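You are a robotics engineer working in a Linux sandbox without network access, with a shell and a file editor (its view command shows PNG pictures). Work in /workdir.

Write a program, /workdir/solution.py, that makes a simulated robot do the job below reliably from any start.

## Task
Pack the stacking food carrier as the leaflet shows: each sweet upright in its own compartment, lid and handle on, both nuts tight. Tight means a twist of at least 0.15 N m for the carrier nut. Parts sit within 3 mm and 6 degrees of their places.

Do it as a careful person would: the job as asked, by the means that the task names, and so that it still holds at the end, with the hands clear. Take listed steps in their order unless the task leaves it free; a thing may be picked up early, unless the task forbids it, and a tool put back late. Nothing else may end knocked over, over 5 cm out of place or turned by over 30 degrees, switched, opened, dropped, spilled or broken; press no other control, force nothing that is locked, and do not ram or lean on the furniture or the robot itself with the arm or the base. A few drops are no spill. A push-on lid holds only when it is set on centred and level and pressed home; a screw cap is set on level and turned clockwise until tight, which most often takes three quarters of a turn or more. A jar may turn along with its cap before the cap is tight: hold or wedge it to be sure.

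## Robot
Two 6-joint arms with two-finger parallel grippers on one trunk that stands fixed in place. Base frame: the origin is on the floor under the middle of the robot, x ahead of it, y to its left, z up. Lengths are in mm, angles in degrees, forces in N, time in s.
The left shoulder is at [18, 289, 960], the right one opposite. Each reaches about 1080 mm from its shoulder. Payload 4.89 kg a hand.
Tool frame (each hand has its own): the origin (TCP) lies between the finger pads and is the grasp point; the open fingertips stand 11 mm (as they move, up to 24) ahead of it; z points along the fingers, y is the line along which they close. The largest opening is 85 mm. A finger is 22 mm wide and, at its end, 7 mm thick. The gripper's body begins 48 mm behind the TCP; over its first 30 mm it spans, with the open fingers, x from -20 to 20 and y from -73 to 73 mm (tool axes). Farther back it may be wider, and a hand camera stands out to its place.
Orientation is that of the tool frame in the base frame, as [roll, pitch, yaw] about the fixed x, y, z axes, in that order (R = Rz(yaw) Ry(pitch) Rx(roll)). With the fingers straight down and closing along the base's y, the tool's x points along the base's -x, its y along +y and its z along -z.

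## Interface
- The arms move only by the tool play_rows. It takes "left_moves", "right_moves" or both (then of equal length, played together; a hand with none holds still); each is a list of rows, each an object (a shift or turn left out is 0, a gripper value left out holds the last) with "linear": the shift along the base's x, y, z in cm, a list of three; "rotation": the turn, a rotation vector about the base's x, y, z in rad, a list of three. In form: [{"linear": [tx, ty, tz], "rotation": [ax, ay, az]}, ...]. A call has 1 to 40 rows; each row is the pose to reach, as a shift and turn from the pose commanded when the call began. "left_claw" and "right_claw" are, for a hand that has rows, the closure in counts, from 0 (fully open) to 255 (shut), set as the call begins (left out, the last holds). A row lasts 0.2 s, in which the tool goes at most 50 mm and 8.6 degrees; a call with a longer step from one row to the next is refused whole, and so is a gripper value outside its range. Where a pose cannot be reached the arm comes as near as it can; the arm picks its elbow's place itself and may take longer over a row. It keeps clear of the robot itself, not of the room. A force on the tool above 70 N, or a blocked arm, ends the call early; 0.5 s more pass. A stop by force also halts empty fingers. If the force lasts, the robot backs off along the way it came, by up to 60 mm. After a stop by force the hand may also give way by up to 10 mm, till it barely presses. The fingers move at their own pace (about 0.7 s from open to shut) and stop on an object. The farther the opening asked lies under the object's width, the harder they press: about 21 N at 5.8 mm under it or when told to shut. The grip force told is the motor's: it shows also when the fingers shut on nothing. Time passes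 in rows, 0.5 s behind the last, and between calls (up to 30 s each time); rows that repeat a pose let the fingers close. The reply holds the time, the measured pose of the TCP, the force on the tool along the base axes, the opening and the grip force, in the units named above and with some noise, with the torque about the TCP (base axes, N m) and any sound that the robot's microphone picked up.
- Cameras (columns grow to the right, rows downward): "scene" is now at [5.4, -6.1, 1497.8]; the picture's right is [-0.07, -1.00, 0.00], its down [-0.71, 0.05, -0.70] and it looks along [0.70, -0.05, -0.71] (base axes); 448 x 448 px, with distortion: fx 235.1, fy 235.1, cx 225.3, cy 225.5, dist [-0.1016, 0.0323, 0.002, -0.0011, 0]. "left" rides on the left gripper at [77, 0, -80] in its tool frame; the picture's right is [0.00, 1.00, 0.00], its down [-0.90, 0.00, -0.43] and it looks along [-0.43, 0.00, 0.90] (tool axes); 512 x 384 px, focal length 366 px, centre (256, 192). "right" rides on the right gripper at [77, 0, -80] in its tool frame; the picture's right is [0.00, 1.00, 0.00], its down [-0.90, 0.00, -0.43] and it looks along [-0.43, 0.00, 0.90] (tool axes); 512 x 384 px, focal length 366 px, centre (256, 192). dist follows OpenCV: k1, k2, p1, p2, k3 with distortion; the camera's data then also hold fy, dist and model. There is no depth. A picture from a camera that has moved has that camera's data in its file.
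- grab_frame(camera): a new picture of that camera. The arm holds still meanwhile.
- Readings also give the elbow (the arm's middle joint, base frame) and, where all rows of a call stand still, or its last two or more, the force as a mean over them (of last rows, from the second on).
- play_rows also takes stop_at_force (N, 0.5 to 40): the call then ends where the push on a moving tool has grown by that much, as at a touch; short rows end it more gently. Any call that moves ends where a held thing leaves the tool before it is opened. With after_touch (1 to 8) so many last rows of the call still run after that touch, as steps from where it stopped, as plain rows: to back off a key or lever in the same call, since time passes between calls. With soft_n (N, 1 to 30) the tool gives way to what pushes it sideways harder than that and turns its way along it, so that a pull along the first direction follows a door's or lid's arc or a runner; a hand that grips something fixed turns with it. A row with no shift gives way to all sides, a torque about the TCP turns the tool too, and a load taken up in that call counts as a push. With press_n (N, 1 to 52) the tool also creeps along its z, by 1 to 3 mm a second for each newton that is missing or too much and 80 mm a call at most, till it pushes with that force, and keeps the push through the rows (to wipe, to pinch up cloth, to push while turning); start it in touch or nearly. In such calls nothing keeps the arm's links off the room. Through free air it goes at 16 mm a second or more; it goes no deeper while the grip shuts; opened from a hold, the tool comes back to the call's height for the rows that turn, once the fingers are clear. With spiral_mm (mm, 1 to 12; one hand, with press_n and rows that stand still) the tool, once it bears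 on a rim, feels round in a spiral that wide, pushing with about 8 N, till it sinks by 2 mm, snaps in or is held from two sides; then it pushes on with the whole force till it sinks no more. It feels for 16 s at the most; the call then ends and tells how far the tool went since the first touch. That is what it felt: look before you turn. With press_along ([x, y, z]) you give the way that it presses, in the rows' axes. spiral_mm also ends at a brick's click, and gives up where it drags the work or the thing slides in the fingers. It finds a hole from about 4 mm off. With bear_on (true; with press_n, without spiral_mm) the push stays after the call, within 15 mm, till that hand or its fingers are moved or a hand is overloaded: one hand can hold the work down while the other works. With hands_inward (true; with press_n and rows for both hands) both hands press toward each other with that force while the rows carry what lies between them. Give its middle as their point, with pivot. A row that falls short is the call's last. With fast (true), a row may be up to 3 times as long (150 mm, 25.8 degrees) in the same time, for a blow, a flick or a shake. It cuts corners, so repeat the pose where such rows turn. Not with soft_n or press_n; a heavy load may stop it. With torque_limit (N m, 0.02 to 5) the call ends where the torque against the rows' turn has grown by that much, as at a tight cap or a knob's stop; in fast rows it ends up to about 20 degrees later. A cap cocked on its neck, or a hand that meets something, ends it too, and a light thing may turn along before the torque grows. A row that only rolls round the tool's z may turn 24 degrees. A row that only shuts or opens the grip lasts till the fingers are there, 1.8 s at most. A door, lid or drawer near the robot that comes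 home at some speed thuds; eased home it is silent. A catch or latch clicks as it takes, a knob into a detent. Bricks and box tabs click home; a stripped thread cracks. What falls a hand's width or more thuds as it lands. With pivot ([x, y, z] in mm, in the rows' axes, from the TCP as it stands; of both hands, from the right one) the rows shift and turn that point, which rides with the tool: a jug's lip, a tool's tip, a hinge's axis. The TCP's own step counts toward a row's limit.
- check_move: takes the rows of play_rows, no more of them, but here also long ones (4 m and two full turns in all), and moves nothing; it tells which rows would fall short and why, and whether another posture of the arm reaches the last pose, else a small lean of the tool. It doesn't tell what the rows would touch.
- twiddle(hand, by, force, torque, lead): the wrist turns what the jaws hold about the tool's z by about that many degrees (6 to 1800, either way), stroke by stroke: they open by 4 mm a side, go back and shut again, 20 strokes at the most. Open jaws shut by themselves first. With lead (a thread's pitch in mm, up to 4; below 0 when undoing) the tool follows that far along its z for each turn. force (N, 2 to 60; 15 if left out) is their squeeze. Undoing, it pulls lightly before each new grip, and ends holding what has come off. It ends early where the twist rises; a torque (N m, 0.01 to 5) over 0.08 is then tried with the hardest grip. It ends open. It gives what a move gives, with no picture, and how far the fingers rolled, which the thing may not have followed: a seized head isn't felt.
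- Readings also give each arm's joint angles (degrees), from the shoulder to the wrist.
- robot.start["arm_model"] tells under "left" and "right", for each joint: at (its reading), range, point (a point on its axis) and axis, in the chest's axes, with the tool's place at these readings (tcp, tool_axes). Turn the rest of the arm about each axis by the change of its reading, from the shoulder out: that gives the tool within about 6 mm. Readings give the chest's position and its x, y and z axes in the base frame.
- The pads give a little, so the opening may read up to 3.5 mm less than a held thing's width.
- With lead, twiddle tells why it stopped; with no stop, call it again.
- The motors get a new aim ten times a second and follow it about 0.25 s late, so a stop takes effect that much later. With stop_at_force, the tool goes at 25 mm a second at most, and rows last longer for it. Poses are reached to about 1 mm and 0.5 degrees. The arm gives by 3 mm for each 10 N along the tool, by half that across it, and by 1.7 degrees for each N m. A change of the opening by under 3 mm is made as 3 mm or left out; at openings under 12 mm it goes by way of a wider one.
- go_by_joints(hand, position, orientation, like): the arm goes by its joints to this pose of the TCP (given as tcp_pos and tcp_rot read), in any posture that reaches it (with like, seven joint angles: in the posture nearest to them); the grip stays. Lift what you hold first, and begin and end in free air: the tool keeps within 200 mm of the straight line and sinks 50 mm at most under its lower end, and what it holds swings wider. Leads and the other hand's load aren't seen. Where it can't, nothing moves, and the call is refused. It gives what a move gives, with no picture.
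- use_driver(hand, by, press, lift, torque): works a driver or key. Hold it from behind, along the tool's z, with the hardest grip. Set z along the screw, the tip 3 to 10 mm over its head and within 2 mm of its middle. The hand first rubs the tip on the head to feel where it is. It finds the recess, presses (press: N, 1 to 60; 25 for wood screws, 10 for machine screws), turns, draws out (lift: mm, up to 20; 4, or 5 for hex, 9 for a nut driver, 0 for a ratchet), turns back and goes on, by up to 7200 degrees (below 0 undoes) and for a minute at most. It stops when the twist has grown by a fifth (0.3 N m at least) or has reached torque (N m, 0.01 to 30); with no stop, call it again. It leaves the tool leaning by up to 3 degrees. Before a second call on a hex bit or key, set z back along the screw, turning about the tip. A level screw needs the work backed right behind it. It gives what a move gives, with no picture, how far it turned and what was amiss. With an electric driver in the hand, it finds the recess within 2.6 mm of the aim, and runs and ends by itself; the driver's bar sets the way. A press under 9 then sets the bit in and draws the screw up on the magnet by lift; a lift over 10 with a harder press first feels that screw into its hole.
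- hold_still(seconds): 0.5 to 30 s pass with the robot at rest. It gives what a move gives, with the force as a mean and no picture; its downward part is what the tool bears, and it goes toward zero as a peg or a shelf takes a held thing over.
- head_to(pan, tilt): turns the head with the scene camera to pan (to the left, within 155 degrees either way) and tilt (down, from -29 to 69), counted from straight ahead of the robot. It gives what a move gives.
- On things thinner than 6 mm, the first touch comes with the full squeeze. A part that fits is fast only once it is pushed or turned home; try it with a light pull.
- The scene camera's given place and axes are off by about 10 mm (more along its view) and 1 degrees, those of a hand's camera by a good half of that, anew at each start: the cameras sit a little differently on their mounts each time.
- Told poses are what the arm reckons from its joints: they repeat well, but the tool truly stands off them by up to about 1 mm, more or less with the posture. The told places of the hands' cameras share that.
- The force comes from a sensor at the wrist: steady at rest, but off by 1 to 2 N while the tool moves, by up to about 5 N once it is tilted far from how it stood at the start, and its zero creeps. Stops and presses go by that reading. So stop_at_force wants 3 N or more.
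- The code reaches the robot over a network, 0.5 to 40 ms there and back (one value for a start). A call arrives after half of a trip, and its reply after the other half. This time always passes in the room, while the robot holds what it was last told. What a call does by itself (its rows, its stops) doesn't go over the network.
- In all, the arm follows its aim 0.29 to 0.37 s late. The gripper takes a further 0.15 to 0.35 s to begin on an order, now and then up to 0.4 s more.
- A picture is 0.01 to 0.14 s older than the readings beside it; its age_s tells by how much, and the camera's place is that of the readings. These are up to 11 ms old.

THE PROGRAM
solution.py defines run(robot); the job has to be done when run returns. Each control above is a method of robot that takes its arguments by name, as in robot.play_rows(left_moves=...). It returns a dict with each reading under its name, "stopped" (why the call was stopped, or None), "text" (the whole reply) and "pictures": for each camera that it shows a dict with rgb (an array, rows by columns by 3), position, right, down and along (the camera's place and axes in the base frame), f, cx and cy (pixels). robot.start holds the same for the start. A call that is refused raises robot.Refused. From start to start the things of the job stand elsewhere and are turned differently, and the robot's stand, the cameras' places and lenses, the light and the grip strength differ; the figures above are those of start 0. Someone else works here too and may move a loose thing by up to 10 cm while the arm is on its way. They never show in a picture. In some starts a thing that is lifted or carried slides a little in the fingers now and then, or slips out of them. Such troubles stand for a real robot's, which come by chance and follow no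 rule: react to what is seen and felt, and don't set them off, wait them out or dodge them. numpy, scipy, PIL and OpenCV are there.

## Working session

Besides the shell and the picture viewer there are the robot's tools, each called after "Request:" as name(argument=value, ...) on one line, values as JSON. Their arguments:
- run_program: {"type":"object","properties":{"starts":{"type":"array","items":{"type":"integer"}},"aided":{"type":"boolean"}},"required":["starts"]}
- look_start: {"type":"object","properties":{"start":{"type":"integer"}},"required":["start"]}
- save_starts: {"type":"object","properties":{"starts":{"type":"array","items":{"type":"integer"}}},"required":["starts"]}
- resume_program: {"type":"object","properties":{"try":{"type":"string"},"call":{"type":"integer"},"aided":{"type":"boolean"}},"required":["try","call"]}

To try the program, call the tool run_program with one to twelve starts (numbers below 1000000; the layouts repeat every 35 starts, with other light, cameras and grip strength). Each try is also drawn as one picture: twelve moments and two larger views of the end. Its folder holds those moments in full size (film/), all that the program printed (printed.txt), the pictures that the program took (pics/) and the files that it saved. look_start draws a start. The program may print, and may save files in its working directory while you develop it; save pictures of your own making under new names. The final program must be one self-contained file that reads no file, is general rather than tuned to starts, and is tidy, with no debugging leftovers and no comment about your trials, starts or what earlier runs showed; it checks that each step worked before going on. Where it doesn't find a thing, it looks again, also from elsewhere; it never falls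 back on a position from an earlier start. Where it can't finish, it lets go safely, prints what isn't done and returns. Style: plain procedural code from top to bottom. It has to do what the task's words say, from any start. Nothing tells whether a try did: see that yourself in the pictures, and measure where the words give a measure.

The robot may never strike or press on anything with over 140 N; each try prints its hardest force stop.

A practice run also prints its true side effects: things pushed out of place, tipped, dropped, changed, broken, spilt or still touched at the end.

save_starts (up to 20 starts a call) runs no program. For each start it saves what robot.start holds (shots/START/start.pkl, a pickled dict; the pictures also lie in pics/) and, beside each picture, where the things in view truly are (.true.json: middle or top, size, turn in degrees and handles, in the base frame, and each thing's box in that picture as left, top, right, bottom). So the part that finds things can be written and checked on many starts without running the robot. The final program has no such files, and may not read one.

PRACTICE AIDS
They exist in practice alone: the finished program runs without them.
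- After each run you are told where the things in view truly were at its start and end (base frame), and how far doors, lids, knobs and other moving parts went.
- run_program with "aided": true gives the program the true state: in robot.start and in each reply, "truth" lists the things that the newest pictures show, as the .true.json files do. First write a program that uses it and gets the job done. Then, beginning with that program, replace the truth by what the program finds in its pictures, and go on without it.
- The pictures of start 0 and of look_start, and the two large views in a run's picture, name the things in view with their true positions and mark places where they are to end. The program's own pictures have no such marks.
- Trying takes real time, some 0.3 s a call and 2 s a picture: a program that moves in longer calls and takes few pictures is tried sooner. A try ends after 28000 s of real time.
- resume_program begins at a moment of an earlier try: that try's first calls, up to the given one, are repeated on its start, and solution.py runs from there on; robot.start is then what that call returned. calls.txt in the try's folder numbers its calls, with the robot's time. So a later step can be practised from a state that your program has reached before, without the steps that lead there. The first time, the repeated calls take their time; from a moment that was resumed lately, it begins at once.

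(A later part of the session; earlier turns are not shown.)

```bash
cd /workdir && cat src/30_see.py src/35_find.py
```

```text
# ---------------------------------------------------------------- seeing

def tip_ahead(opening):
    """How far the fingertips stand ahead of the TCP."""
    return np.interp(opening, [0, 25, 38, 50, 62, 74, 85], [24.4, 24.2, 23.2, 21.6, 19.2, 15.7, 11.2])


def finger_blocks(opening):
    """The corners of the parts of both fingers, in the tool frame."""
    inner, tip = opening / 2, tip_ahead(opening)
    finger = [block((-11, 11), (inner, inner + 7), (tip, tip - 38)),
              block((-8, 8), (inner + 7, inner + 12.5), (tip - 5.5, tip - 38)),
              block((-14, 14), (inner, inner + 30), (tip - 39, tip - 65))]
    return finger + [part * [1, -1, 1] for part in finger]


def project(view, points):
    local = (points - view["camera"][:3, 3]) @ view["camera"][:3, :3]
    return local[..., :2] / np.maximum(local[..., 2:], 5.0) * view["f"] + view["centre"]


def unproject(view, pixel, z):
    ray = view["camera"][:3, :3] @ [*((pixel - view["centre"]) / view["f"]), 1.0]
    return view["camera"][:3, 3] + ray * (z - view["camera"][2, 3]) / min(ray[2], -0.05)


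def sample(image, pixels):
    pixels = np.clip(pixels, -50, 2000).astype(np.float32)
    grid = pixels if pixels.ndim == 3 else pixels[None]
    values = cv2.remap(image, grid[..., 0], grid[..., 1], cv2.INTER_LINEAR)
    return values if pixels.ndim == 3 else values[0]


def without(view, pose, bodies, margin=5):
    """The same view, but blind where these convex bodies are."""
    free = view["free"].copy()
    for body in bodies:
        hull = cv2.convexHull(project(view, apply(pose, body)).round().astype(np.int32))
        cv2.fillConvexPoly(free, hull, 0.0)
        cv2.polylines(free, [hull], True, 0.0, 2 * margin)
    return {**view, "free": free}


def mounted(view, mount, margin):
    """The view with its camera's true seat, and with the fingers blanked out."""
    free = np.zeros(view["rgb"].shape[:2], np.float32)
    free[4:-4, 4:-4] = 1
    world = make_pose(state["offset"][view["hand"]])
    view = {**view, "camera": world @ view["told"] @ mount, "tool": world @ view["told tool"], "free": free}
    return without(view, view["tool"], finger_blocks(view["opening"]), margin)


def make_view(hand, picture, tool, opening):
    told = make_pose(picture["position"])
    axes = np.column_stack([picture["right"], picture["down"], picture["along"]])
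    told[:3, :3] = Rotation.from_matrix(axes).as_matrix()
    rgb = cv2.GaussianBlur(np.asarray(picture["rgb"], np.float32), (0, 0), 0.7)
    return {"hand": hand, "rgb": rgb, "grain": edge_field(rgb), "told": told, "told tool": tool, "opening": opening,
            "f": picture["f"], "centre": np.array([picture["cx"], picture["cy"]]) - 0.5}


def vivid(rgb):
    return 2.5 * rgb - 1.5 * rgb.mean(-1, keepdims=True)


def edge_field(rgb):
    """At each pixel the doubled direction across the edge, near unit length on a clear one."""
    dx, dy = (cv2.Scharr(vivid(rgb), -1, *order, scale=1 / 32) for order in ((1, 0), (0, 1)))
    xx, yy, xy = (dx * dx).sum(2), (dy * dy).sum(2), (dx * dy).sum(2)
    return np.dstack([xx - yy, 2 * xy]) / (xx + yy + 25)[..., None]


def doubled(across):
    return np.column_stack([across[:, 0] ** 2 - across[:, 1] ** 2, 2 * across[:, 0] * across[:, 1]])


def trace(view, outline, pose):
    """An outline's points in the room and in the picture, and the picture's directions across it."""
    points, along, radius, side = np.hsplit(moved(outline, pose), [3, 6, 7])
    rays = points - view["camera"][:3, 3]
    flank = np.cross(along, rays)
    points = points + flank / (np.linalg.norm(flank, axis=1, keepdims=True) + 1e-9) * radius
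    pixels = project(view, points)
    across = (project(view, points + 0.1 * along) - pixels)[:, ::-1] * [1, -1]
    across /= np.linalg.norm(across, axis=1, keepdims=True) + 1e-9
    visible = (sample(view["free"], pixels) > 0.99) & ((side * rays).sum(1) <= 0)
    return points[visible], pixels[visible], across[visible]


def support(views, outline, pose, least=0.5):
    """How well edges bear an outline out: 0 for none, near 1 for all. Unseen points under least count as none."""
    total, count = 0.0, 0
    for view in views:
        _, pixels, across = trace(view, outline, pose)
        if len(pixels):
            total += (sample(view["grain"], pixels) * doubled(across)).sum()
            count += len(pixels)
    return total / max(count, least * len(outline))


def tinted(rgb, colour):
    first, last, palest, deepest = colour
    hue, saturation, _ = cv2.split(cv2.cvtColor(rgb, cv2.COLOR_RGB2HSV))
    return ((hue - first) % 360 <= last - first) & (saturation >= palest) & (saturation <= deepest)


def search(views, name, centre, span, yaws, count):
    """Slides an upright part's outline over plan views round centre, and gives the poses where it matches best."""
    kind, _, colour = PARTS[name]
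    flat = OUTLINES[kind][OUTLINES[kind][:, 6] == 0]
    size = np.hypot(flat[:, 0], flat[:, 1]).max()
    cell = max(0.8, size / 55, span / 170, 1.3 * np.mean([np.linalg.norm(v["camera"][:3, 3] - centre) / v["f"] for v in views]))
    pad, half = int(size / cell) + 2, int(span / cell) + 1
    steps = np.arange(-half - pad, half + pad + 1) * cell
    grid = np.dstack([*np.meshgrid(steps, steps), np.zeros((len(steps),) * 2)]) + centre
    scores = np.zeros((len(yaws), 2 * half + 1, 2 * half + 1), np.float32)
    for height in np.unique(flat[:, 2]):
        edges, field, tint, seen = flat[flat[:, 2] == height], 0, 0, 0.5
        for view in views:
            pixels = project(view, grid + UP * height)
            free, rgb = sample(view["free"], pixels), sample(view["rgb"], pixels)
            field, seen = field + edge_field(rgb) * free[..., None], seen + free
            tint = tint + free * (tinted(rgb, colour) if colour else 1)
        field = cv2.GaussianBlur(field / seen[..., None], (0, 0), 0.8)
        for score, yaw in zip(scores, yaws):
            spin, stamp = turn(UP * yaw)[:2, :2], np.zeros((2 * pad + 1, 2 * pad + 1, 2), np.float32)
            column, row = (np.round(edges[:, :2] @ spin.T / cell).astype(int) + pad).T
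            np.add.at(stamp, (row, column), -doubled(edges[:, 3:5] @ spin.T))
            score += cv2.matchTemplate(field, stamp, cv2.TM_CCORR)
    patch = (int(1.5 * RADIUS[kind] / cell),) * 2
    tint = cv2.blur(tint, patch) / cv2.blur(seen, patch)
    best, poses = scores.max(0) * np.minimum(tint[pad:-pad, pad:-pad] / 0.2, 1), []
    while len(poses) < count and best.max() > 0.08 * len(flat):
        row, column = np.unravel_index(best.argmax(), best.shape)
        if tint[row + pad, column + pad] > 0.1:
            poses.append(make_pose(grid[row + pad, column + pad], yaws[scores[:, row, column].argmax()]))
        cv2.circle(best, (int(column), int(row)), int(5 / cell) + 1, -1.0, -1)
    return poses


def edge_misses(view, outline, pose, reach):
    """For the points with an edge within reach pixels: place, miss, its change for each mm of shift, and weight."""
    points, pixels, across = trace(view, outline, pose)
    if not len(points):
        return points, np.zeros(0), points, np.zeros(0)
    offsets = np.arange(-reach - 1, reach + 1.01, 0.5)
    probes = pixels[:, None] + offsets[:, None] * across[:, None]
    along = across[:, None, ::-1] * [1, -1]
    colours = sum(sample(view["rgb"], probes + side * along) for side in (-0.8, 0, 0.8)) / 3
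    slope = np.linalg.norm(vivid(colours[:, 2:] - colours[:, :-2]), axis=2)
    before, here, after, offsets = slope[:, :-2], slope[:, 1:-1], slope[:, 2:], offsets[2:-2]
    merit = (here >= before) * (here >= after) * np.sqrt(here) * np.exp(-(offsets / reach) ** 2)
    pick = np.arange(len(points)), merit.argmax(1)
    before, here, after = before[pick], here[pick], after[pick]
    miss = offsets[pick[1]] + 0.25 * (after - before) / np.maximum(2 * here - before - after, 1e-3)
    weight = (merit[pick] > 0) * here ** 2 / (here ** 2 + 150) / (1 + (miss / (0.25 * reach)) ** 2)
    axes, lens = view["camera"][:3, :3], view["camera"][:3, 3]
    gain = np.column_stack([view["f"] * across, -((pixels - view["centre"]) * across).sum(1)]) @ axes.T
    return points, miss, gain / ((points - lens) @ axes[:, 2])[:, None], np.sqrt(weight)


def pose_gain(points, gain, origin):
    return np.hstack([gain, np.radians(np.cross(points - origin, gain))])


def nudged(pose, change):
    moved = shifted(pose, change[:3])
    moved[:3, :3] = turn(change[3:]) @ pose[:3, :3]
    return moved


def fit(views, outline, guess, slack, reaches=(4, 3, 2, 2, 1.5, 1.5), start=0.0):
    """Draws an outline on to the edges. slack is how far each shift and turn may be off the guess."""
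    change, stiffness = np.zeros(6) + start, np.diag(1 / np.maximum(slack, 1e-3))
    for reach in reaches:
        pose = nudged(guess, change)
        rows, wanted = [stiffness], [-stiffness @ change]
        for view in views:
            points, miss, gain, weight = edge_misses(view, outline, pose, reach)
            rows.append(pose_gain(points, gain, pose[:3, 3]) * weight[:, None])
            wanted.append(miss * weight)
        change += np.linalg.lstsq(np.vstack(rows), np.concatenate(wanted), rcond=None)[0]
    return nudged(guess, change)


def best_fit(views, outline, guess, slack, scatter, tries):
    """The likeliest of several fits, begun round the guess and round the best so far."""
    def change(pose):
        return np.r_[pose[:3, 3] - guess[:3, 3], turn_between(guess, pose)]

    def merit(pose):
        return support(views, outline, pose, 0.3) - min(0.3, 0.003 * np.sum((change(pose) / np.maximum(slack, 1)) ** 2))

    chance, best = np.random.default_rng(0), fit(views, outline, guess, slack)
    for number in range(tries):
        start = chance.normal(size=6) * scatter
        start = change(best) + start / 2 if number % 3 == 2 else start
        pose = fit(views, outline, guess, slack, (6, 4, 3, 2, 2, 1.5) if number % 2 else (2, 1.5, 1.5), start)
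        if merit(pose) > merit(best) + 0.02:
            best = fit(views, outline, guess, slack, (1.5, 1.5, 1.5), change(pose))
    return best


# ---------------------------------------------------------------- finding

def kind_of(name):
    return PARTS[name][0]


def upright_fit(views, name, guess, height_slack, tries=0):
    spin = 0 if kind_of(name) in ROUND else 1
    return best_fit(views, OUTLINES[kind_of(name)], guess, [9, 9, height_slack, 0, 0, 9 * spin], [1.5, 1.5, 0, 0, 0, spin], tries)


def candidates(views, name, centre, span, count, yaws=range(0, 180, 4), height_slack=0.3):
    """The places round centre where the part may stand, each with its support, best first."""
    kind = kind_of(name)
    poses = search(views, name, centre, span, [np.median(yaws)] if kind in ROUND else yaws, count) if views else []
    poses = [upright_fit(views, name, pose, height_slack, 12 * (kind in ("cake", "handle"))) for pose in poses]
    return sorted(((support(views, OUTLINES[kind], pose), pose) for pose in poses), key=lambda found: -found[0])


def find_near(views, name, guess, span, least=0.4, height_slack=0.3):
    """The part's pose if it still stands about where it was, else None."""
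    found = candidates(views, name, guess[:3, 3], span, 2, yaw_of(guess) + np.arange(-6, 7, 2), height_slack)
    return found[0][1] if found and found[0][0] > least else None


def gap_to(thing, pose):
    """How far the middle of a pose lies outside a thing, as seen from above."""
    footprint = cv2.convexHull(apply(thing["pose"], SOLIDS[kind_of(thing["name"])])[:, :2].astype(np.float32))
    return -cv2.pointPolygonTest(footprint, pose[:2, 3].tolist(), True)


def find_all(stations, wanted, taken):
    """Up to the wanted number of each part, none in the place of another or of one that is taken."""
    things = []
    for name, count in wanted.items():
        found = [one for views, centre in stations if count for one in candidates(views, name, centre, 260, count + 5)]
        doubts = [pose for doubted, pose in state["doubts"] if doubted == name]
        for score, pose in sorted(found, key=lambda one: 0.15 * sum(apart(one[1], doubt) < 10 for doubt in doubts) - one[0]):
            gaps = [gap_to(rival, pose) for rival in things + taken if (rival["name"] == "tray") == (name == "tray")]
            if count and score > 0.45 and min(gaps, default=999) > RADIUS[kind_of(name)] / 2:
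                things.append({"name": name, "pose": pose, "score": score})
                count -= 1
    return things


def edge_sightings(view, things, span):
    """For each thing that the view shows well: its number, and its edge points on the thing and in the picture."""
    sightings = []
    for number, thing in enumerate(things):
        pose, outline = find_near([view], thing["name"], thing["pose"], span, 0.55, 5), OUTLINES[kind_of(thing["name"])]
        if pose is not None:
            points, pixels, across = trace(view, outline, pose)
            _, miss, _, weight = edge_misses(view, outline, pose, 3)
            sightings.append((number, apply(np.linalg.inv(pose), points), pixels + across * miss[:, None], across * weight[:, None]))
    return sightings


def solve_mount(views, things, mount):
    """The camera's true seat, at which the views agree on the things, or None. The things get their better poses."""
    for span, margin in ((24, 28), (5, 4)):
        views = [mounted(view, mount, margin) for view in views]
        seen = [(view, edge_sightings(view, things, span)) for view in views]
        if sum(len(sightings) >= len(things) / 3 for _, sightings in seen) < 3:
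            return None

        def placed(values):
            changes = np.insert(values[6:].reshape(-1, 4), [3, 3], 0, axis=1)
            return [nudged(thing["pose"], change) for thing, change in zip(things, changes)]

        def misses(values):
            poses, rows = placed(values), [values / 30]
            for view, sightings in seen:
                view = {**view, "camera": view["camera"] @ nudged(np.eye(4), values[:6])}
                rows += [((project(view, apply(poses[number], points)) - pixels) * across).sum(1)
                         for number, points, pixels, across in sightings]
            return np.concatenate(rows)

        rough = least_squares(misses, np.zeros(6 + 4 * len(things)), method="lm", max_nfev=200).x
        best = least_squares(misses, rough, loss="soft_l1", f_scale=0.3, max_nfev=12)
        for thing, pose in zip(things, placed(best.x)):
            thing["pose"] = pose
        mount = mount @ nudged(np.eye(4), best.x[:6])
        log("mount", mount[:3, 3], turn_between(np.eye(4), mount), [len(s) for _, s in seen], np.percentile(np.abs(best.fun), [50, 90]), np.array([t["pose"][2, 3] for t in things]))
    return mount if np.median(np.abs(best.fun)) < 0.3 else None
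```

```bash
cd /workdir && cat src/40_move.py src/50_look.py
```

```text
# ---------------------------------------------------------------- moving

def call(control, **arguments):
    state["reply"] = getattr(state["robot"], control)(**arguments)
    return state["reply"]["stopped"]


def reading(hand, name):
    return np.array(state["reply"][f"{hand}_{name}"], float)


def tool(hand):
    pose = make_pose(reading(hand, "tcp_pos") + state["offset"][hand])
    pose[:3, :3] = Rotation.from_euler("xyz", reading(hand, "tcp_rot"), degrees=True).as_matrix()
    return pose


def posture(hand, pose):
    """At this tool pose: the arm's spare length, the bearing of the arm and the angle of its last joint."""
    wrist = pose[:3, 3] - WRIST_BACK * pose[:3, 2] - state["offset"][hand] - state["shoulder"][hand]
    distance = max(np.hypot(*wrist[:2]), WRIST_SIDE + 1)
    swing = np.degrees(np.arcsin(WRIST_SIDE / distance))
    arm = bearing(wrist) + (swing if hand == "left" else -swing)
    link = np.cross(pose[:3, 2], heading(arm + 90))
    link /= np.linalg.norm(link)
    end = heading(arm) * np.sqrt(distance ** 2 - WRIST_SIDE ** 2) + UP * wrist[2] - WRIST_LINK * link
    return ARM_LENGTH - np.linalg.norm(end), arm, bearing([-link @ pose[:3, 0], -link @ pose[:3, 1]])


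def reachable(hand, pose, spare=3.0):
    length, _, twist = posture(hand, pose)
    return length >= spare and abs(twist) <= 168


def drawn_in(hand, pose):
    """The pose, moved toward the shoulder if the arm is too short for it."""
    inward = heading(bearing(state["shoulder"][hand] - pose[:3, 3]))
    for _ in range(20):
        spare = posture(hand, pose)[0]
        if spare >= 0.5:
            break
        pose = shifted(pose, (2 - spare) * inward)
    return pose


def claw(opening):
    return int(np.clip(round((85.7 - opening) / 0.337), 0, 255))


def leg(hand, start, end, step):
    """Poses from start to end, easing out, and turning the way round that the last joint allows."""
    swing = sum(posture(hand, end)[1:]) - sum(posture(hand, start)[1:])
    swing += wrap(yaw_of(end) - yaw_of(start) - swing)
    rest = turn_between(start, make_pose([0, 0, 0], -swing) @ end)
    shift = end[:3, 3] - start[:3, 3]
    count = int(np.ceil(max(np.linalg.norm(shift) / step, np.hypot(swing, np.linalg.norm(rest)) / min(step / 3, 7.5), 1)))
    shares = list(np.arange(1, count + 1) / count)
    if np.linalg.norm(shift) / count > 15:
        shares.insert(-1, 1 - 0.25 / count)
    poses = []
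    for share in shares:
        pose = shifted(start, shift * share)
        pose[:3, :3] = turn(UP * swing * share) @ turn(rest * share) @ start[:3, :3]
        poses.append(drawn_in(hand, pose))
    return poses


def move(hand, *goals, step=45.0, rest=0, opening=None, **options):
    """Goes through the goals in straight lines, step mm a row. Gives the reason if it was stopped."""
    path = [tool(hand)]
    for goal in goals:
        path += leg(hand, path[-1], goal, step)
    path = path[1:] + path[-1:] * rest
    if opening is not None:
        options[f"{hand}_claw"] = claw(opening)
    start = tool(hand)
    while path:
        # The arm takes whole millimetres and half degrees.
        rows = [{"linear": (np.round(pose[:3, 3] - start[:3, 3]) / 10).tolist(),
                 "rotation": np.radians(np.round(2 * turn_between(start, pose)) / 2).tolist()} for pose in path[:40]]
        stopped = call("play_rows", **{f"{hand}_moves": rows}, **options)
        if stopped:
            return stopped
        start = nudged(start, np.r_[np.multiply(rows[-1]["linear"], 10), np.degrees(rows[-1]["rotation"])])
        path = path[40:]
        options.pop(f"{hand}_claw", None)
    return None


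def settle(hand, goal):
    """Takes out what is left of the error after a move."""
    for _ in range(2):
        now = tool(hand)
        if np.abs(goal[:3, 3] - now[:3, 3]).max() > 0.62 or np.abs(turn_between(now, goal)).max() > 0.35:
            move(hand, goal)


def set_grip(hand, opening):
    return move(hand, tool(hand), opening=opening)


def headroom():
    """The height that clears the carrier: its rods, or its handle once that may be on."""
    handled = "handle" in [name for name, _ in STEPS[:state["brought"] + (not state["load"])]]
    return TABLE + 10 + (HANDLE_SEAT + BAR_HEIGHT + 7 if handled else ROD_TOP)


def travel(hand, goal, hang=25.0, **options):
    """Goes up, across above all things and down; hang tells how far the fingers or their load reach under the TCP."""
    level = headroom() + hang
    corners = [at_height(pose, level) for pose in (tool(hand), goal) if pose[2, 3] < level - 1]
    return move(hand, *corners, goal, **options)


def park(hand):
    goal = tool_pose(state["shoulder"][hand] + [400, 0, 90], 0)
    if np.linalg.norm(tool(hand)[:3, 3] - goal[:3, 3]) > 20:
        travel(hand, goal)


def make_way(hand):
    park(HANDS[1 - HANDS.index(hand)])


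def clearance(pose, opening, points):
    """How far the hand at this pose stays from the points; under zero where one lies in it."""
    local = apply(np.linalg.inv(pose), points[np.linalg.norm(points[:, :2] - pose[:2, 3], axis=1) < 170])
    gap = 99.0
    for body in finger_blocks(opening) + HAND_BLOCKS:
        beyond = np.maximum(body.min(0) - local, local - body.max(0))
        gap = (np.linalg.norm(np.maximum(beyond, 0), axis=1) + np.minimum(beyond.max(1), 0)).min(initial=gap)
    return gap


def obstacles(but=None):
    return np.vstack([np.zeros((0, 3))] + [apply(thing["pose"], SOLIDS[kind_of(thing["name"])])
                                           for thing in state["loose"] + state["packed"] if thing is not but])


def require(condition, trouble):
    if not condition:
        raise RuntimeError(trouble)


# ---------------------------------------------------------------- looking round

def look(hand):
    picture = state["robot"].grab_frame(camera=hand)["pictures"][hand]
    view = make_view(hand, picture, shifted(tool(hand), -state["offset"][hand]), float(reading(hand, "gripper_width")))
    return mounted(view, state["mount"][hand], 4) if hand in state["mount"] else mounted(view, np.eye(4), 28)


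def viewpoint(hand, target, distance, swing, lean, beyond=0):
    """The free and reachable tool pose with target in clear sight that is nearest to this lean and swing off the arm."""
    arm, points = posture(hand, tool_pose(target, 0))[1], obstacles()
    options = sorted((abs(aside) / 2 + abs(more) + back / 3, aside, more, back)
                     for aside in range(-120, 121, 10) for more in range(-10, 45, 5) for back in (0, 30, 60, 120))
    for _, aside, more, back in options:
        pose = tool_pose(target + beyond * heading(arm), arm + swing + aside, lean + more)
        pose = shifted(pose, -pose[:3, :3] @ (CAMERA_AT + (distance + back) * CLEAR_SIGHT))
        if reachable(hand, pose, 8) and clearance(pose, 85, points) > 18:
            return pose
    return None


def look_at(hand, target, shots):
    """Pictures of target, one for each distance, swing and lean that the hand can come near."""
    make_way(hand)
    views = []
    for shot in shots:
        pose = viewpoint(hand, target, *shot)
        if pose is not None:
            require(not travel(hand, pose, rest=1, opening=85), "the hand met something on its way")
            views.append(look(hand))
    return views


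def nearest_hand(point):
    return min(HANDS, key=lambda hand: np.linalg.norm(state["shoulder"][hand] - point))


def calibrate(hand, views, centre):
    """Finds how the hand's camera sits from the parts that stand round centre."""
    wanted = {name: count for name, (kind, count, _) in PARTS.items() if kind in ("tin", "jelly", "nut")}
    things = [thing for thing in find_all([(views[:1], centre)], wanted, []) if thing["score"] > 0.6]
    things = sorted(things, key=lambda thing: -thing["score"])[:6]
    if len(things) > 1:
        middle = np.mean([thing["pose"][:3, 3] for thing in things], 0) + UP * 35
        views = views + look_at(hand, middle, [(260, 100, -5, -50), (300, 0, 25), (260, -100, -5, -50)])
        mount = solve_mount(views, things, np.eye(4))
        if mount is not None:
            state["offset"][hand] = UP * (TABLE + TRAY_FLOOR - np.percentile([thing["pose"][2, 3] for thing in things], 65))
            state["mount"][hand] = mount


def recalibrate(hand, tin):
    """Improves on how the hand's camera sits, from close views of the tin in the frame."""
    if hand in state["mount"] and reachable(hand, tool_pose(tin["pose"][:3, 3] + UP * 200, 0)):
        views = look_at(hand, tin["pose"][:3, 3] + UP * TIN_HEIGHT, [(190, 100, -5), (320, 80, -5, -110), (220, 0, 28), (320, -80, -5, -110), (190, -100, -5)])
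        seen = dict(tin)
        mount = solve_mount(views, [seen], state["mount"][hand])
        if mount is not None:
            state["offset"][hand] = state["offset"][hand] + UP * (tin["pose"] - seen["pose"])[2, 3]
            state["mount"][hand] = mount


def floor_under(pose):
    trays = [seen_from(thing["pose"], pose)[:2, 3] for thing in state["loose"] if thing["name"] == "tray"]
    return TABLE + TRAY_FLOOR * any((np.abs(place) < [137, 150]).all() for place in trays)


def survey():
    """Finds the trays and all parts that aren't packed. While one is missing it looks on, from further places."""
    pan = state["robot"].start["head pan, tilt"][0]
    wanted = {name: count - [thing["name"] for thing in state["packed"]].count(name) for name, (_, count, _) in PARTS.items()}
    state["surveys"] += 1
    swing, stations = 25 * (state["surveys"] % 3 - 1), []
    rounds = ([(20, 830), (2, 800), (-22, 850)], [(-31, 930), (-20, 700), (-12, 930), (0, 680), (10, 930), (20, 700), (30, 900)])
    for places in rounds:
        for side, distance in places:
            centre = distance * heading(pan + side) + UP * (TABLE + TRAY_FLOOR)
            hand = nearest_hand(centre)
            views = look_at(hand, centre, [(450, swing - 20, 0, 30), (450, swing + 50, 0, -20)])
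            if views and hand not in state["mount"]:
                calibrate(hand, views, centre)
            if hand in state["mount"]:
                stations.append(([mounted(view, state["mount"][hand], 4) for view in views], centre))
        state["loose"] = find_all(stations, wanted, state["packed"])
        if len(state["loose"]) == sum(wanted.values()):
            break
    for thing in state["loose"]:
        height = TABLE if thing["name"] == "tray" else floor_under(thing["pose"])
        thing["pose"] = upright_fit(sum((views for views, _ in stations), []), thing["name"], at_height(thing["pose"], height), 0)
    log("survey", TABLE, [(t["name"], round(100 * t["score"]), show(t["pose"])) for t in state["loose"]])


# ---------------------------------------------------------------- the carrier

def frame():
    return state["packed"][0]


def last_packed(*kinds):
    return [thing for thing in state["packed"] if kind_of(thing["name"]) in kinds][-1]


def next_step():
    return min(set(range(len(STEPS) + 1)) - {thing["step"] for thing in state["packed"]})


def seat_of(step):
    name, place = STEPS[step]
    base = frame() if kind_of(name) in THREADED else last_packed("tin")
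    return base["pose"] @ make_pose(place - UP * state["sunk"].get(step, 0))


def forget(thing):
    state["loose"] = [other for other in state["loose"] if other is not thing]


def seated(views, step):
    """A list with this step's part if the views show it in its place, else an empty one."""
    name, seat = STEPS[step][0], seat_of(step)
    pose = find_near(views, name, seat, 6, 0.35 if name == "handle" else 0.6, 3)
    log("seated", name, pose is not None and (show(seen_from(seat, pose)), round(support(views, OUTLINES[kind_of(name)], pose), 2)))
    if pose is None or apart(pose, seat) > 2.5 or abs(pose[2, 3] - seat[2, 3]) > 2.5 or abs(yaw_of(seen_from(seat, pose))) > 5:
        return []
    return [{"name": name, "pose": at_height(pose, seat[2, 3]), "step": step}]


def carrier_views(hand, height=290):
    """Pictures of the carrier's top from both sides."""
    top = last_packed(*TIERS)
    target = apply(top["pose"], UP * TIERS[kind_of(top["name"])])
    across = wrap(yaw_of(frame()["pose"]) + 90 - posture(hand, tool_pose(target, 0))[1], 180)
    swings = [across, across - np.copysign(min(180, 150 + abs(across)), across)]
    swings.sort(key=lambda swing: abs(swing - posture(hand, tool(hand))[2]))
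    return look_at(hand, target, [(max(TABLE + height - target[2], 180), swing, -5) for swing in swings])


def follow_carrier(views, span):
    """Moves all packed parts along with the top tier, if that is found within span of where it was."""
    top = last_packed(*TIERS)
    found = candidates(views, top["name"], top["pose"][:3, 3], span, 2, yaw_of(top["pose"]) + np.arange(-88, 89, 4), 3)
    if not found or found[0][0] < 0.5:
        return False
    pose = found[0][1]
    if top["name"] == "lid":
        # The round lid shows no turn, but the lugs under it and the parts on it do.
        marks = [(OUTLINES[thing["name"]], thing) for thing in state["packed"] if thing["step"] >= top["step"]]
        marks += [(LUGS, last_packed("tin"))] * (len(marks) == 1)
        outline = np.vstack([moved(edges, seen_from(top["pose"], thing["pose"])) for edges, thing in marks])
        pose = max((pose @ make_pose([0, 0, 0], spin) for spin in np.arange(-90, 90, 0.5)), key=lambda one: support(views, outline, one))
        pose = fit(views, outline, pose, [2, 2, 1, 0, 0, 2], (2, 2, 1.5, 1.5))
    carry = at_height(pose, top["pose"][2, 3]) @ np.linalg.inv(top["pose"])
    for thing in state["packed"]:
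        thing["pose"] = carry @ thing["pose"]
    return True


def fit_rods(views):
    """Finds the rods exactly, as the tins have some play on them."""
    top = last_packed(*TIERS)
    if kind_of(top["name"]) == "tin":
        top["pose"] = fit(views, LUGS, top["pose"], [2, 2, 0, 0, 0, 2])
        frame()["pose"] = at_height(top["pose"], TABLE)
    bare = rods(top["pose"][2, 3] - TABLE + TIERS[kind_of(top["name"])] + 3)
    frame()["pose"] = fit(views, bare, frame()["pose"], [1, 1, 0, 0, 0, 1], (2.5, 2, 2, 1.5, 1.5))
    log("carrier", top["name"], show(top["pose"]), "frame", show(frame()["pose"]), support(views, OUTLINES[kind_of(top["name"])], top["pose"]), support(views, bare, frame()["pose"]))


def find_strays(views, name):
    """Adds to the loose things the sweets that stand in the top tin, but not in their places."""
    tin = last_packed("tin")
    for score, pose in candidates(views, name, apply(tin["pose"], UP * (TIN_FLOOR + 2)), 40, 6, height_slack=6):
        others = [thing for thing in state["packed"] + state["loose"] if thing["name"] == name]
        if score > 0.6 and apart(pose, tin["pose"]) < 45 and all(gap_to(other, pose) > 8 for other in others):
            state["loose"].append({"name": name, "pose": pose, "stray": True})


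def sight_carrier(hand):
    """Finds the carrier anew, and which of the parts brought so far sit in their places."""
    views, step = carrier_views(hand), next_step()
    if step <= state["brought"] and kind_of(STEPS[step][0]) in TIERS:
        state["packed"] += seated(views, step)
    if not follow_carrier(views, 12):
        require(follow_carrier(carrier_views(hand, 450), 150), "the carrier isn't to be seen")
        views = carrier_views(hand)
        require(follow_carrier(views, 12), "the carrier isn't to be seen")
    top = last_packed(*TIERS)["step"]
    if STEPS[state["brought"]][0] not in ("handle", "nut") or top < 0:
        fit_rods(views)
    state["packed"] = [thing for thing in state["packed"] if thing["step"] <= top]
    state["loose"] = [thing for thing in state["loose"] if "stray" not in thing]
    for step in range(top + 1, state["brought"] + 1):
        if kind_of(STEPS[step][0]) not in TIERS:
            state["packed"] += seated(views, step)
    if next_step() <= state["brought"] and kind_of(STEPS[next_step()][0]) in ("jelly", "cake"):
        find_strays(views, STEPS[next_step()][0])
    state["sighted"] = hand
```

```bash
cd /workdir && cat src/60_work.py; cat mk.sh sm.sh rg.sh; cat tmp/x3.py; ls src
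```

```text
# ---------------------------------------------------------------- taking and putting

def strain(hand, pose, top, opening, points):
    """How awkward it is to come down from height top to this tool pose: 0 at best, over 10 for too much."""
    if not (reachable(hand, pose) and reachable(hand, at_height(pose, top))):
        return 999.0
    twist = abs(posture(hand, pose)[2])
    return 10 * np.exp(-clearance(pose, opening, points) / 3) + twist / 400 + max(twist - 100, 0) / 40


def plan(hand, thing, seat, rise):
    """The easiest grip to bring a thing to its seat from rise above it: its strain and the tool's poses at both ends."""
    kind, points, plans = kind_of(thing["name"]), obstacles(thing), []
    spins = [make_pose([0, 0, 0], spin) for spin in range(0, 360, 15 if kind in ROUND else 180)]
    wide, _, narrow, _ = OPENINGS[kind]
    for cost, grip in GRIPS[kind]:
        ends = [min(((strain(hand, pose, pose[2, 3] + lift, opening, points), pose) for pose in place @ spins @ grip),
                    key=lambda end: end[0]) for place, opening, lift in ((thing["pose"], wide, 30), (seat, narrow, rise))]
        plans.append((cost + ends[0][0] + ends[1][0], ends[0][1], ends[1][1]))
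    return min(plans, key=lambda one: one[0])


def holds(hand, kind):
    return abs(reading(hand, "gripper_width") - OPENINGS[kind][3] + 1) < 3


def take(hand, thing, pose):
    """Grips a thing at this tool pose, after a last look at it, and notes its pose in the tool's frame."""
    name, kind = thing["name"], kind_of(thing["name"])
    grip, wide = seen_from(thing["pose"], pose), OPENINGS[kind][0]
    make_way(hand)
    above = shifted(pose, UP * (50 if pose[2, 3] > TABLE + 120 else 75))
    outlook = shifted(above, -30 * heading(yaw_of(pose)))
    if kind not in SMALL or clearance(outlook, wide, obstacles()) < 8:
        outlook = above
    require(not travel(hand, drawn_in(hand, outlook), rest=1, opening=wide), "the hand met something on its way")
    view = look(hand)
    found = find_near([view], name, thing["pose"], 10)
    require(found is not None, f"the {name} isn't where it was")
    log("take", hand, name, show(thing["pose"]), show(found), support([view], OUTLINES[kind], found))
    thing["pose"] = at_height(found, thing["pose"][2, 3])
    pose = thing["pose"] @ grip
    near = shifted(pose, UP * (45 if kind == "frame" else 25))
    move(hand, at_height(pose, above[2, 3]), near, rest=1)
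    settle(hand, near)
    require(not move(hand, pose, step=4, stop_at_force=5), f"the fingers met something at the {name}")
    set_grip(hand, OPENINGS[kind][1])
    log("grip", reading(hand, "gripper_width"), reading(hand, "gripper_force"), show(tool(hand)))
    require(holds(hand, kind), f"the fingers missed the {name}")
    thing["held"] = thing["gripped"] = seen_from(tool(hand), thing["pose"])
    thing["held"][1, 3] = np.linalg.inv(grip)[1, 3]


def let_go(hand, kind):
    """Opens the fingers a little and draws them straight up, till they are above the rods."""
    set_grip(hand, OPENINGS[kind][2])
    move(hand, at_height(tool(hand), max(headroom() + 25, tool(hand)[2, 3] + 30)))


def frame_place(thing):
    """The place between the trays where the hands best reach the carrier's top, with room round it."""
    trays = [other["pose"] for other in state["loose"] if other["name"] == "tray"]
    places, points = [thing["pose"]], obstacles(thing)
    if len(trays) == 2:
        middle = make_pose((trays[0][:3, 3] + trays[1][:3, 3]) / 2, bearing(trays[0][:3, 3] - trays[1][:3, 3]))
        places += [make_pose(spot, yaw_of(thing["pose"])) for spot in apply(middle, block(range(-60, 61, 10), range(-70, 71, 10), [0]))]

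    def merit(place):
        ends = apply(place, block((-ROD_X, ROD_X), [0], [220]))
        reach = [min(posture(hand, tool_pose(end, 0))[0] for end in ends) for hand in HANDS]
        room = np.linalg.norm(points[:, None, :2] - apply(place, SOLIDS["frame"][::3])[:, :2], axis=2).min()
        return np.clip(reach, -60, 10).sum() + 3 * min(max(reach), 10) + min(room, 30) + 20 * min(room, 10) - apart(place, thing["pose"]) / 50

    return max(places, key=merit)


def bring_frame():
    thing = next((thing for thing in state["loose"] if thing["name"] == "frame"), None)
    require(thing, "the frame wasn't found")
    place = frame_place(thing)
    log("frame place", show(place))
    if apart(place, thing["pose"]) > 1:
        (cost, pose, _), hand = min(((plan(hand, thing, thing["pose"], 50), hand) for hand in state["mount"]), key=lambda one: one[0][0])
        require(cost < 20, "no hand can take the frame")
        take(hand, thing, pose)
        goal = shifted(tool(hand), place[:3, 3] - thing["pose"][:3, 3])
        require(not move(hand, shifted(tool(hand), UP * 18), shifted(goal, UP * 18), shifted(goal, UP * 6), step=14), "the frame slipped")
        move(hand, shifted(goal, -UP), step=2, stop_at_force=4)
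        let_go(hand, "frame")
        thing["pose"] = place
    forget(thing)
    state["packed"] = [{**thing, "step": -1}]


def in_hand(hand, thing):
    """Sees how the held thing sits in the fingers: as it was gripped, or slid from there."""
    view, pads = look(hand), make_pose(UP * 14)
    views = [{**view, "camera": seen_from(view["tool"] @ pads, view["camera"])}]
    outline = moved(OUTLINES[kind_of(thing["name"])], seen_from(pads, thing["gripped"]))
    slide = fit(views, outline, np.eye(4), [0.6, 0.5, 0.3, 1, 1, 0.5])
    wider = best_fit(views, outline, np.eye(4), [0.6, 0.5, 4, 1.5, 2, 1], [1, 0.5, 5, 1.5, 3, 1], 150)
    log("in hand", slide[:3, 3], turn_between(np.eye(4), slide), support(views, outline, slide, 0.3), wider[:3, 3], turn_between(np.eye(4), wider), support(views, outline, wider, 0.3))
    if support(views, outline, wider, 0.3) > support(views, outline, slide, 0.3) + 0.06 or wider[2, 3] > 2:
        slide = wider
    require(support(views, outline, slide, 0.3) > 0.4, f"the {thing['name']} doesn't sit in the fingers")
    thing["held"] = pads @ slide @ seen_from(pads, thing["gripped"])


def nearest_step(hand, goal, held):
    """Of the poses round goal that the arm's steps allow, the one that brings both holes nearest to the rods."""
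    now, holes = tool(hand), apply(held, block((-ROD_X, ROD_X), [0], [LUG_BOTTOM]))
    change = np.r_[np.round(goal[:3, 3] - now[:3, 3]), np.round(2 * turn_between(now, goal)) / 2]
    poses = [nudged(now, change + [x, y, 0, 0, 0, yaw]) for x, y, yaw in block((-1, 0, 1), (-1, 0, 1), (-0.5, 0, 0.5))]
    return min(poses, key=lambda pose: np.linalg.norm((apply(pose, holes) - apply(goal, holes))[:, :2], axis=1).max())


def hover(hand, thing, seat):
    """Brings the held thing over its seat, and sees how it sits in the fingers. Gives the tool pose that seats it."""
    above = at_height(seat, headroom()) @ np.linalg.inv(thing["held"])
    aside = drawn_in(hand, shifted(above, 30 * heading(yaw_of(above))))
    travel(hand, aside, above[2, 3] - headroom(), rest=1)
    require(holds(hand, kind_of(thing["name"])), f"the {thing['name']} slipped out")
    in_hand(hand, thing)
    return seat @ np.linalg.inv(thing["held"])


def thread_on(hand, thing, seat):
    """Starts the held part on the rods. Where it meets their tips, it lifts off and tries a little to the side."""
    kind = kind_of(thing["name"])
    tips = TABLE + ROD_TOP - (LUG_BOTTOM if kind == "tin" else 0) - seat[2, 3]
    hops = sorted((hop for hop in block(range(-2, 3), range(-2, 3), [0]) if hop.sum() % 2 == 0), key=np.linalg.norm)
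    for hop in hops[:1] + hops[:9]:
        goal = shifted(hover(hand, thing, seat), hop)
        above = shifted(goal, UP * (tips + 4))
        move(hand, at_height(goal, tool(hand)[2, 3]), above, step=20, rest=1)
        settle(hand, above if kind == "nut" else nearest_step(hand, above, thing["held"]))
        log("over", hop, (tool(hand) @ thing["held"] - above @ thing["held"])[:3, 3], turn_between(above, tool(hand)))
        stopped = move(hand, shifted(tool(hand), -UP * 11), step=2, stop_at_force=4)
        log("entry", stopped, (tool(hand) - goal)[:3, 3], reading(hand, "force"))
        if not stopped:
            return at_height(tool(hand), goal[2, 3])
    raise RuntimeError(f"the {thing['name']} doesn't go on the rods")


def set_down(hand, thing, seat, threaded=False):
    """Carries the held thing to its seat, lowers it till it touches there, and lets it go."""
    name, kind = thing["name"], kind_of(thing["name"])
    if threaded:
        goal = thread_on(hand, thing, seat)
    else:
        goal = hover(hand, thing, seat)
        above = drawn_in(hand, at_height(goal, tool(hand)[2, 3]))
        move(hand, above, rest=1)
        settle(hand, above)
    stopped = move(hand, at_height(goal, min(goal[2, 3] + 6, tool(hand)[2, 3])), step=5, stop_at_force=8 if threaded else 5)
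    log("down", stopped, (tool(hand) - goal)[:3, 3], reading(hand, "force"))
    if not stopped:
        stopped = move(hand, shifted(goal, -UP * (0.5 if kind == "cake" else 5)), step=1, stop_at_force=3)
    log("seat", stopped, (tool(hand) - goal)[:3, 3], reading(hand, "force"))
    if abs(tool(hand)[2, 3] - goal[2, 3]) > 3:
        in_hand(hand, thing)
    require((tool(hand) @ thing["held"] - seat)[2, 3] < 3.5, f"the {name} didn't come down on its place")
    state["load"] = None
    let_go(hand, kind)


def put_back():
    """Sets a part that is still held down where it stood."""
    hand, thing = state["load"]
    state["load"] = None
    in_hand(hand, thing)
    clear = at_height(tool(hand) @ thing["held"], headroom()) @ np.linalg.inv(thing["held"])
    require(not move(hand, clear, step=5, stop_at_force=6), f"the {thing['name']} is caught")
    set_down(hand, thing, thing["pose"])


def free_hands():
    for hand in HANDS:
        set_grip(hand, min(reading(hand, "gripper_width") + 8, 85))
        move(hand, at_height(tool(hand), max(tool(hand)[2, 3], headroom() + 25)), step=20)


def choose(name, seat):
    """The part of this name to bring to the seat, the hand for it, and the tool's poses at both ends."""
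    options = []
    for thing in sorted(state["loose"], key=lambda thing: apart(thing["pose"], seat)):
        if thing["name"] == name and not any(cost < 12 or "stray" in other for cost, other, *_ in options):
            for hand in state["mount"]:
                cost, pick, place = plan(hand, thing, seat, TABLE + ROD_TOP + 10 - seat[2, 3])
                options.append((cost + 2 * (hand != nearest_hand(thing["pose"][:3, 3])), thing, hand, pick, place))
    require(options, f"no {name} was found")
    cost, thing, hand, pick, place = min(options, key=lambda option: option[0])
    log("plan", name, hand, cost, show(pick), show(place))
    state["doubts"].append((name, thing["pose"]))
    require(cost < 20, f"no hand can bring the {name}")
    return thing, hand, pick, place


def pack(step):
    """Brings one part to its place, and looks whether it is there."""
    name, seat = STEPS[step][0], seat_of(step)
    thing, hand, pick, place = choose(name, seat)
    spin = make_pose([0, 0, 0], yaw_of(seen_from(seat, place)) - yaw_of(seen_from(thing["pose"], pick)))
    if state["sighted"] != hand:
        sight_carrier(hand)
        require(next_step() == step, "a part has left its place")
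    take(hand, thing, pick)
    state["doubts"].pop()
    forget(thing)
    state.update(load=(hand, thing), sighted=None, brought=max(step, state["brought"]))
    set_down(hand, thing, seat_of(step) @ spin, kind_of(name) in THREADED)
    sight_carrier(hand)
    require(next_step() > step, f"the {name} or a part beside it isn't in its place")


# ---------------------------------------------------------------- tightening

def roll(hand, angle, pace, sink=0.0, **options):
    """Rolls the downward tool clockwise, pace degrees a row."""
    count = int(np.ceil(abs(angle) / pace))
    rows = [{"linear": [0, 0, -sink * share / 10], "rotation": [0, 0, -np.radians(angle * share)]}
            for share in np.arange(1, count + 1) / count]
    return call("play_rows", **{f"{hand}_moves": rows}, **options)


def stroke(hand, step, angle):
    """Turns a nut lightly by angle at most, from a new grip if the wrist needs one. Tells whether it came to bear."""
    twist = posture(hand, tool(hand))[2]
    if twist < -100:
        set_grip(hand, 33)
        roll(hand, twist - 155, 23)
        twist = posture(hand, tool(hand))[2]
    set_grip(hand, 22.5)
    require(holds(hand, "nut"), "the fingers lost the nut")
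    angle = min(angle, twist + 155)
    sink = (tool(hand) - seat_of(step) @ TURNING_GRIP)[2, 3] + PITCH * angle / 360
    stopped = roll(hand, angle, 23, round(sink), torque_limit=0.1)
    state["sunk"][step] += PITCH * (twist - posture(hand, tool(hand))[2]) / 360
    log("stroke", angle, stopped, state["sunk"][step], show(tool(hand)), reading(hand, "force"), reading(hand, "wrist_torque"), reading(hand, "gripper_force"))
    return bool(stopped)


def bears_twist(hand, torque):
    stopped = call("twiddle", hand=hand, by=20, lead=PITCH, force=60, torque=torque)
    log("twist", torque, [l for l in state["reply"]["text"].split("\n") if not l.startswith(("left", "chest", "head", "right", "time"))])
    return "torque asked" in (stopped or "")


def screw_down(step, depth, torque=None):
    """Runs a nut down to this depth or till it bears, then tries the torque on it. Tells whether it took that."""
    place = seat_of(step)[:3, 3] + UP * 80
    hand = max(state["mount"], key=lambda hand: min(posture(hand, tool_pose(place, 0))[0], 20) + 10 * (hand == state["sighted"]))
    if state["sighted"] != hand:
        sight_carrier(hand)
    require(next_step() == len(STEPS), "a part has left its place")
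    nut = next(thing for thing in state["packed"] if thing["step"] == step)
    poses = [nut["pose"] @ make_pose([0, 0, 0], spin) @ TURNING_GRIP for spin in range(0, 360, 15)]
    state["sighted"] = None
    take(hand, nut, min(poses, key=lambda pose: strain(hand, pose, pose[2, 3], OPENINGS["nut"][0], obstacles(nut))))
    while state["sunk"][step] < depth - 0.1 and not stroke(hand, step, 360 * (depth - state["sunk"][step]) / PITCH):
        pass
    tight = torque and any(bears_twist(hand, torque) for _ in range(3))
    let_go(hand, "nut")
    sight_carrier(hand)
    log("visit", step, tight, show(frame()["pose"]))
    return tight and state["sunk"][step] > THREAD - 2 and next_step() == len(STEPS)


def tighten():
    """Runs both nuts down before either bears, as one alone would lever the handle up, and tightens them in turn."""
    first, second = state["sunk"]
    checkpoint()
    if state["sunk"][first] < THREAD - 1:
        screw_down(first, THREAD - 0.3)
    tight = []
    for visit, step in enumerate((second, first) * 5):
        checkpoint()
        # A nut that bears already gets no more quick strokes: they could swing the carrier round.
        depth = THREAD + 2 if state["sunk"][step] < THREAD - 0.2 else 0
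        tight.append(screw_down(step, depth, 0.22 if visit < 6 else 0.17))
        if visit > 1 and all(tight[-2:]):
            return
    raise RuntimeError("the nuts didn't come tight")


def work():
    """Does what is left of the job, from a new look round."""
    if state["load"]:
        put_back()
    if not state.pop("resumed", False):
        if state["surveys"]:
            free_hands()
        survey()
    if state["packed"]:
        sight_carrier(max(state["mount"], key=lambda hand: posture(hand, tool_pose(frame()["pose"][:3, 3], 0))[0]))
    else:
        bring_frame()
    while next_step() < len(STEPS):
        checkpoint()
        pack(next_step())
        if state["brought"] == 0:
            for hand in HANDS:
                recalibrate(hand, last_packed("tin"))
            state["sighted"] = None
    tighten()


def run(robot):
    start = robot.start
    state.update(robot=robot, reply=start, mount={}, offset={hand: np.zeros(3) for hand in HANDS}, surveys=0,
                 loose=[], doubts=[], packed=[], brought=-1, load=None, sighted=None,
                 sunk={step: 0.0 for step, (name, _) in enumerate(STEPS) if name == "nut"})
    state["shoulder"] = {hand: np.add(start["chest position"], start["arm_model"][hand]["point"][0]) for hand in HANDS}
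    state["resumed"] = restore()
    for _ in range(TRIES):
        try:
            work()
            break
        except (RuntimeError, robot.Refused) as trouble:
            print(f"Trouble: {trouble}.")
            log("TROUBLE", trouble)
            checkpoint()
    for hand in HANDS:
        park(hand)
#!/bin/bash
# mk.sh [state.pkl] [extra.py]: the program with the development aids
cd /workdir
{ cat src/*.py; [ -n "$2" ] && cat $2; cat tmp/dev.py; echo "RESUME = '${1:+/workdir/$1}'"; } > solution.py
python -m py_compile solution.py
#!/bin/bash
# sm.sh prefix: troubles of a batch
for d in /workdir/runs/$1*; do echo "== $(basename $d) $(grep -h '\] visit' $d/log.txt | awk '{printf "%s:%s%s ",$4,substr($5,1,1),$9}') grip $(grep -h '\] grip 2[56]' $d/log.txt | tail -1 | awk '{print $5}')"; grep -E "TROUBLE|STOP|SOUND|Error|entry stop|down stop" $d/log.txt | grep -v -E "torque grew|torque asked" | sed -E 's/stopped in row ([0-9]+) \([a-z]+ hand\): the force on the tool changed? ?/TOUCH\1/; s/ +/ /g' | cut -c1-150; done
#!/bin/bash
# rg.sh run from to [exclude]: log lines between two call numbers
d=$(ls -d /workdir/runs/$1 | head -1)
awk -v a=$2 -v b=$3 '{n=substr($1,2)+0} n>=a && n<=b' $d/log.txt | grep -v -E "checkpoint|${4:-zzz}" | sed -E 's/stopped in row ([0-9]+) \([a-z]+ hand\): the force on the tool changed? ?/TOUCH\1/; s/stopped in row ([0-9]+) \([a-z]+ hand\): the torque grew by the amount?/TORQUE\1/; s/\.0([],) ])/\1/g; s/ +/ /g; s/ t0\)/)/g; s/\[ /[/g' | cut -c1-${W:-170}
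TRIES = 5
10_head.py
20_shapes.py
30_see.py
35_find.py
40_move.py
50_look.py
60_work.py
```

```bash
cd /workdir && cat tmp/dev.py; cat tmp/off.py; cat tmp/v.py; cat tmp/tr.py; cat tmp/ed.py; ls runs | tail -20; ls runs/023_start6 | head -30
```

```text
# ---- development aids
import pickle, time as _time, traceback as _tb, os as _os
np.set_printoptions(precision=2, suppress=True, linewidth=250)
_D = {"calls": 0, "t0": _time.time(), "pics": []}
def show(p):
    p = p if p[2, 2] > -0.3 else p @ np.diag([-1., 1, -1, 1])
    return "(%.1f %.1f %.1f y%.1f t%.1f)" % (*p[:3, 3], yaw_of(p), tilt_of(p))
def log(*a):
    a = [("%.2f" % x if isinstance(x, (float, np.floating)) else (x[:60] if isinstance(x, str) and x.startswith(('stopped','Stopped')) else x)) for x in a]
    with open("log.txt", "a") as f: print("[%d %.0f]" % (_D["calls"], state["reply"]["time"]), *a, file=f)
def checkpoint():
    pickle.dump({k: v for k, v in state.items() if k not in ("robot",)}, open("state_%d.pkl" % _D["calls"], "wb"))
    log("checkpoint", len(state["packed"]))
def restore():
    if not RESUME: return False
    state.update(pickle.load(open(RESUME, "rb"))); _D["calls"] = int(RESUME.split("_")[-1][:-4]); return True
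class _Robot:
    def __init__(s, r): s.r = r; s.start = r.start; s.Refused = r.Refused
    def __getattr__(s, n):
        def f(**k):
            _D["calls"] += 1
            out = getattr(s.r, n)(**k)
            if n == "grab_frame":
                h = k["camera"]
                if h in HANDS: pickle.dump(dict(hand=h, picture=out["pictures"][h], tool=tool(h), opening=float(reading(h, "gripper_width")), mount=state["mount"].get(h), offset=state["offset"][h], truth=out.get("truth")), open("view_%d.pkl" % _D["calls"], "wb"))
            else:
                if out.get("stopped") and "as was asked" not in out["stopped"]: log("STOP", out["stopped"][:150])
                if "heard" in out["text"]: log("SOUND", [l for l in out["text"].split("\n") if "heard" in l])
            return out
        return f
TRIES = globals().get("TRIES", 5)
if "experiment" not in globals(): experiment = lambda *a: None
_run = run
def run(robot):
    try: _run(_Robot(robot))
    except Exception: log(_tb.format_exc()); print(_tb.format_exc()[-500:])
    print("sim %.0f real %.0f calls %d" % (state["reply"]["time"], _time.time() - _D["t0"], _D["calls"]))
import pickle,json,time,collections,sys,glob
for f in sorted(glob.glob('/workdir/src/*.py')): exec(open(f).read())
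exec(open('/workdir/tmp/dev.py').read());log=print
state['doubts']=[];state['offset']={h:np.zeros(3) for h in HANDS}
def V(run,n,mount=None):
    s=pickle.load(open(glob.glob(f'/workdir/runs/{run}*/view_{n}.pkl')[0],'rb'))
    if 'offset' in s: state['offset'][s['hand']]=s['offset']
    try: v=make_view(s['picture'],s['tool'],s['opening'])
    except TypeError: v=make_view(s['hand'],s['picture'],shifted(s['tool'],-state['offset'][s['hand']]),s['opening'])
    m=s['mount'] if mount is None else mount
    v=mounted(v,np.eye(4) if m is None else m,4);v['raw']=np.asarray(s['picture']['rgb'],np.uint8);v['truth']=s['truth'];return v
def draw(v,items,sc=2,crop=None):
    im=cv2.resize(v['raw'][...,::-1],None,fx=sc,fy=sc,interpolation=cv2.INTER_CUBIC).copy();P=[]
    for (o,p),c in zip(items,[(0,255,255),(255,255,0),(255,0,255),(0,255,0)]*9):
        for q in trace(v,o,p)[1]: cv2.circle(im,tuple((((q+.5)*sc-.5)*16).astype(int).tolist()),14,c,-1,cv2.LINE_AA,4);P.append(q*sc)
    if crop: im=cv2.getRectSubPix(im,(crop,crop),tuple(np.round((np.min(P,0)+np.max(P,0))/2).tolist()))
    return im[::-1,::-1]
def save(ims,cols):
    ims=list(ims)
    while len(ims)%cols: ims.append(np.zeros_like(ims[0]))
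    cv2.imwrite('/workdir/tmp/a.png',np.vstack([np.hstack(ims[i:i+cols]) for i in range(0,len(ims),cols)]))
# v.py run scale cols calls... (a-b for ranges) -> tmp/a.png
import sys,cv2,numpy as np,glob,pickle,os
d=glob.glob('/workdir/runs/'+sys.argv[1])[0];sc,cols=float(sys.argv[2]),int(sys.argv[3]);ims=[]
for a in sys.argv[4:]:
    lo,hi=(a.split('-')*2)[:2]
    for n in range(int(lo),int(hi)+1):
        f=f'{d}/view_{n}.pkl'
        if not os.path.exists(f): continue
        s=pickle.load(open(f,'rb'));im=np.asarray(s['picture']['rgb'],np.uint8)[::-1,::-1,::-1]
        im=cv2.resize(im,None,fx=sc,fy=sc,interpolation=cv2.INTER_CUBIC if sc>1 else cv2.INTER_AREA).copy()
        cv2.putText(im,f"{n} {s['hand']}",(3,14),0,0.5,(0,255,255),1);ims.append(im)
while len(ims)%cols: ims.append(np.zeros_like(ims[0]))
cv2.imwrite('/workdir/tmp/a.png',np.vstack([np.hstack(ims[i:i+cols]) for i in range(0,len(ims),cols)]))
# tr.py run from to words: truth in the views
import sys,glob,pickle,os
d=glob.glob('/workdir/runs/'+sys.argv[1])[0];last=None
for n in range(int(sys.argv[2]),int(sys.argv[3])+1):
    f=f'{d}/view_{n}.pkl'
    if os.path.exists(f):
        s=pickle.load(open(f,'rb'))
        t=' '.join('%s(%d %d %d y%d t%d)'%(t['name'].replace('carrier ','').split()[0],*t['centre'],t['yaw'],t.get('tilt',0)) for t in s['truth'] or [] if any(w in t['name'] for w in sys.argv[4:]))
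        if t!=last: print(n,t)
        last=t
def sub(f,*pairs):
    f='/workdir/'+(f if '/' in f else [__import__('glob').glob('/workdir/src/'+f+'*')[0][9:]][0]);s=open(f).read()
    for a,b in zip(pairs[::2],pairs[1::2]):
        assert a in s,(f,a)
        s=s.replace(a,b)
    open(f,'w').write(s)
def func(f,name,text):
    import re,glob
    f=glob.glob('/workdir/src/'+f+'*')[0];s=open(f).read()
    m=re.search(r'^def '+name+r'\(.*?(?=^\S|\Z)',s,re.S|re.M);assert m,name
    open(f,'w').write(s[:m.start()]+(text.strip('\n')+'\n\n\n' if text else '')+s[m.end():])
018_start0
019_start0
020_start0
021_start0
022_start1
022_start2
022_start3
022_start4
022_start5
022_start7
023_start10
023_start11
023_start12
023_start13
023_start14
023_start15
023_start16
023_start6
023_start8
023_start9
calls.txt
film
film.png
log.txt
pics
printed.txt
solution.py
state_112.pkl
state_129.pkl
state_146.pkl
state_169.pkl
state_190.pkl
state_209.pkl
state_226.pkl
state_244.pkl
state_26.pkl
state_266.pkl
state_290.pkl
state_306.pkl
state_327.pkl
state_350.pkl
state_402.pkl
state_424.pkl
state_426.pkl
state_478.pkl
state_530.pkl
state_71.pkl
state_93.pkl
view_101.pkl
view_11.pkl
```

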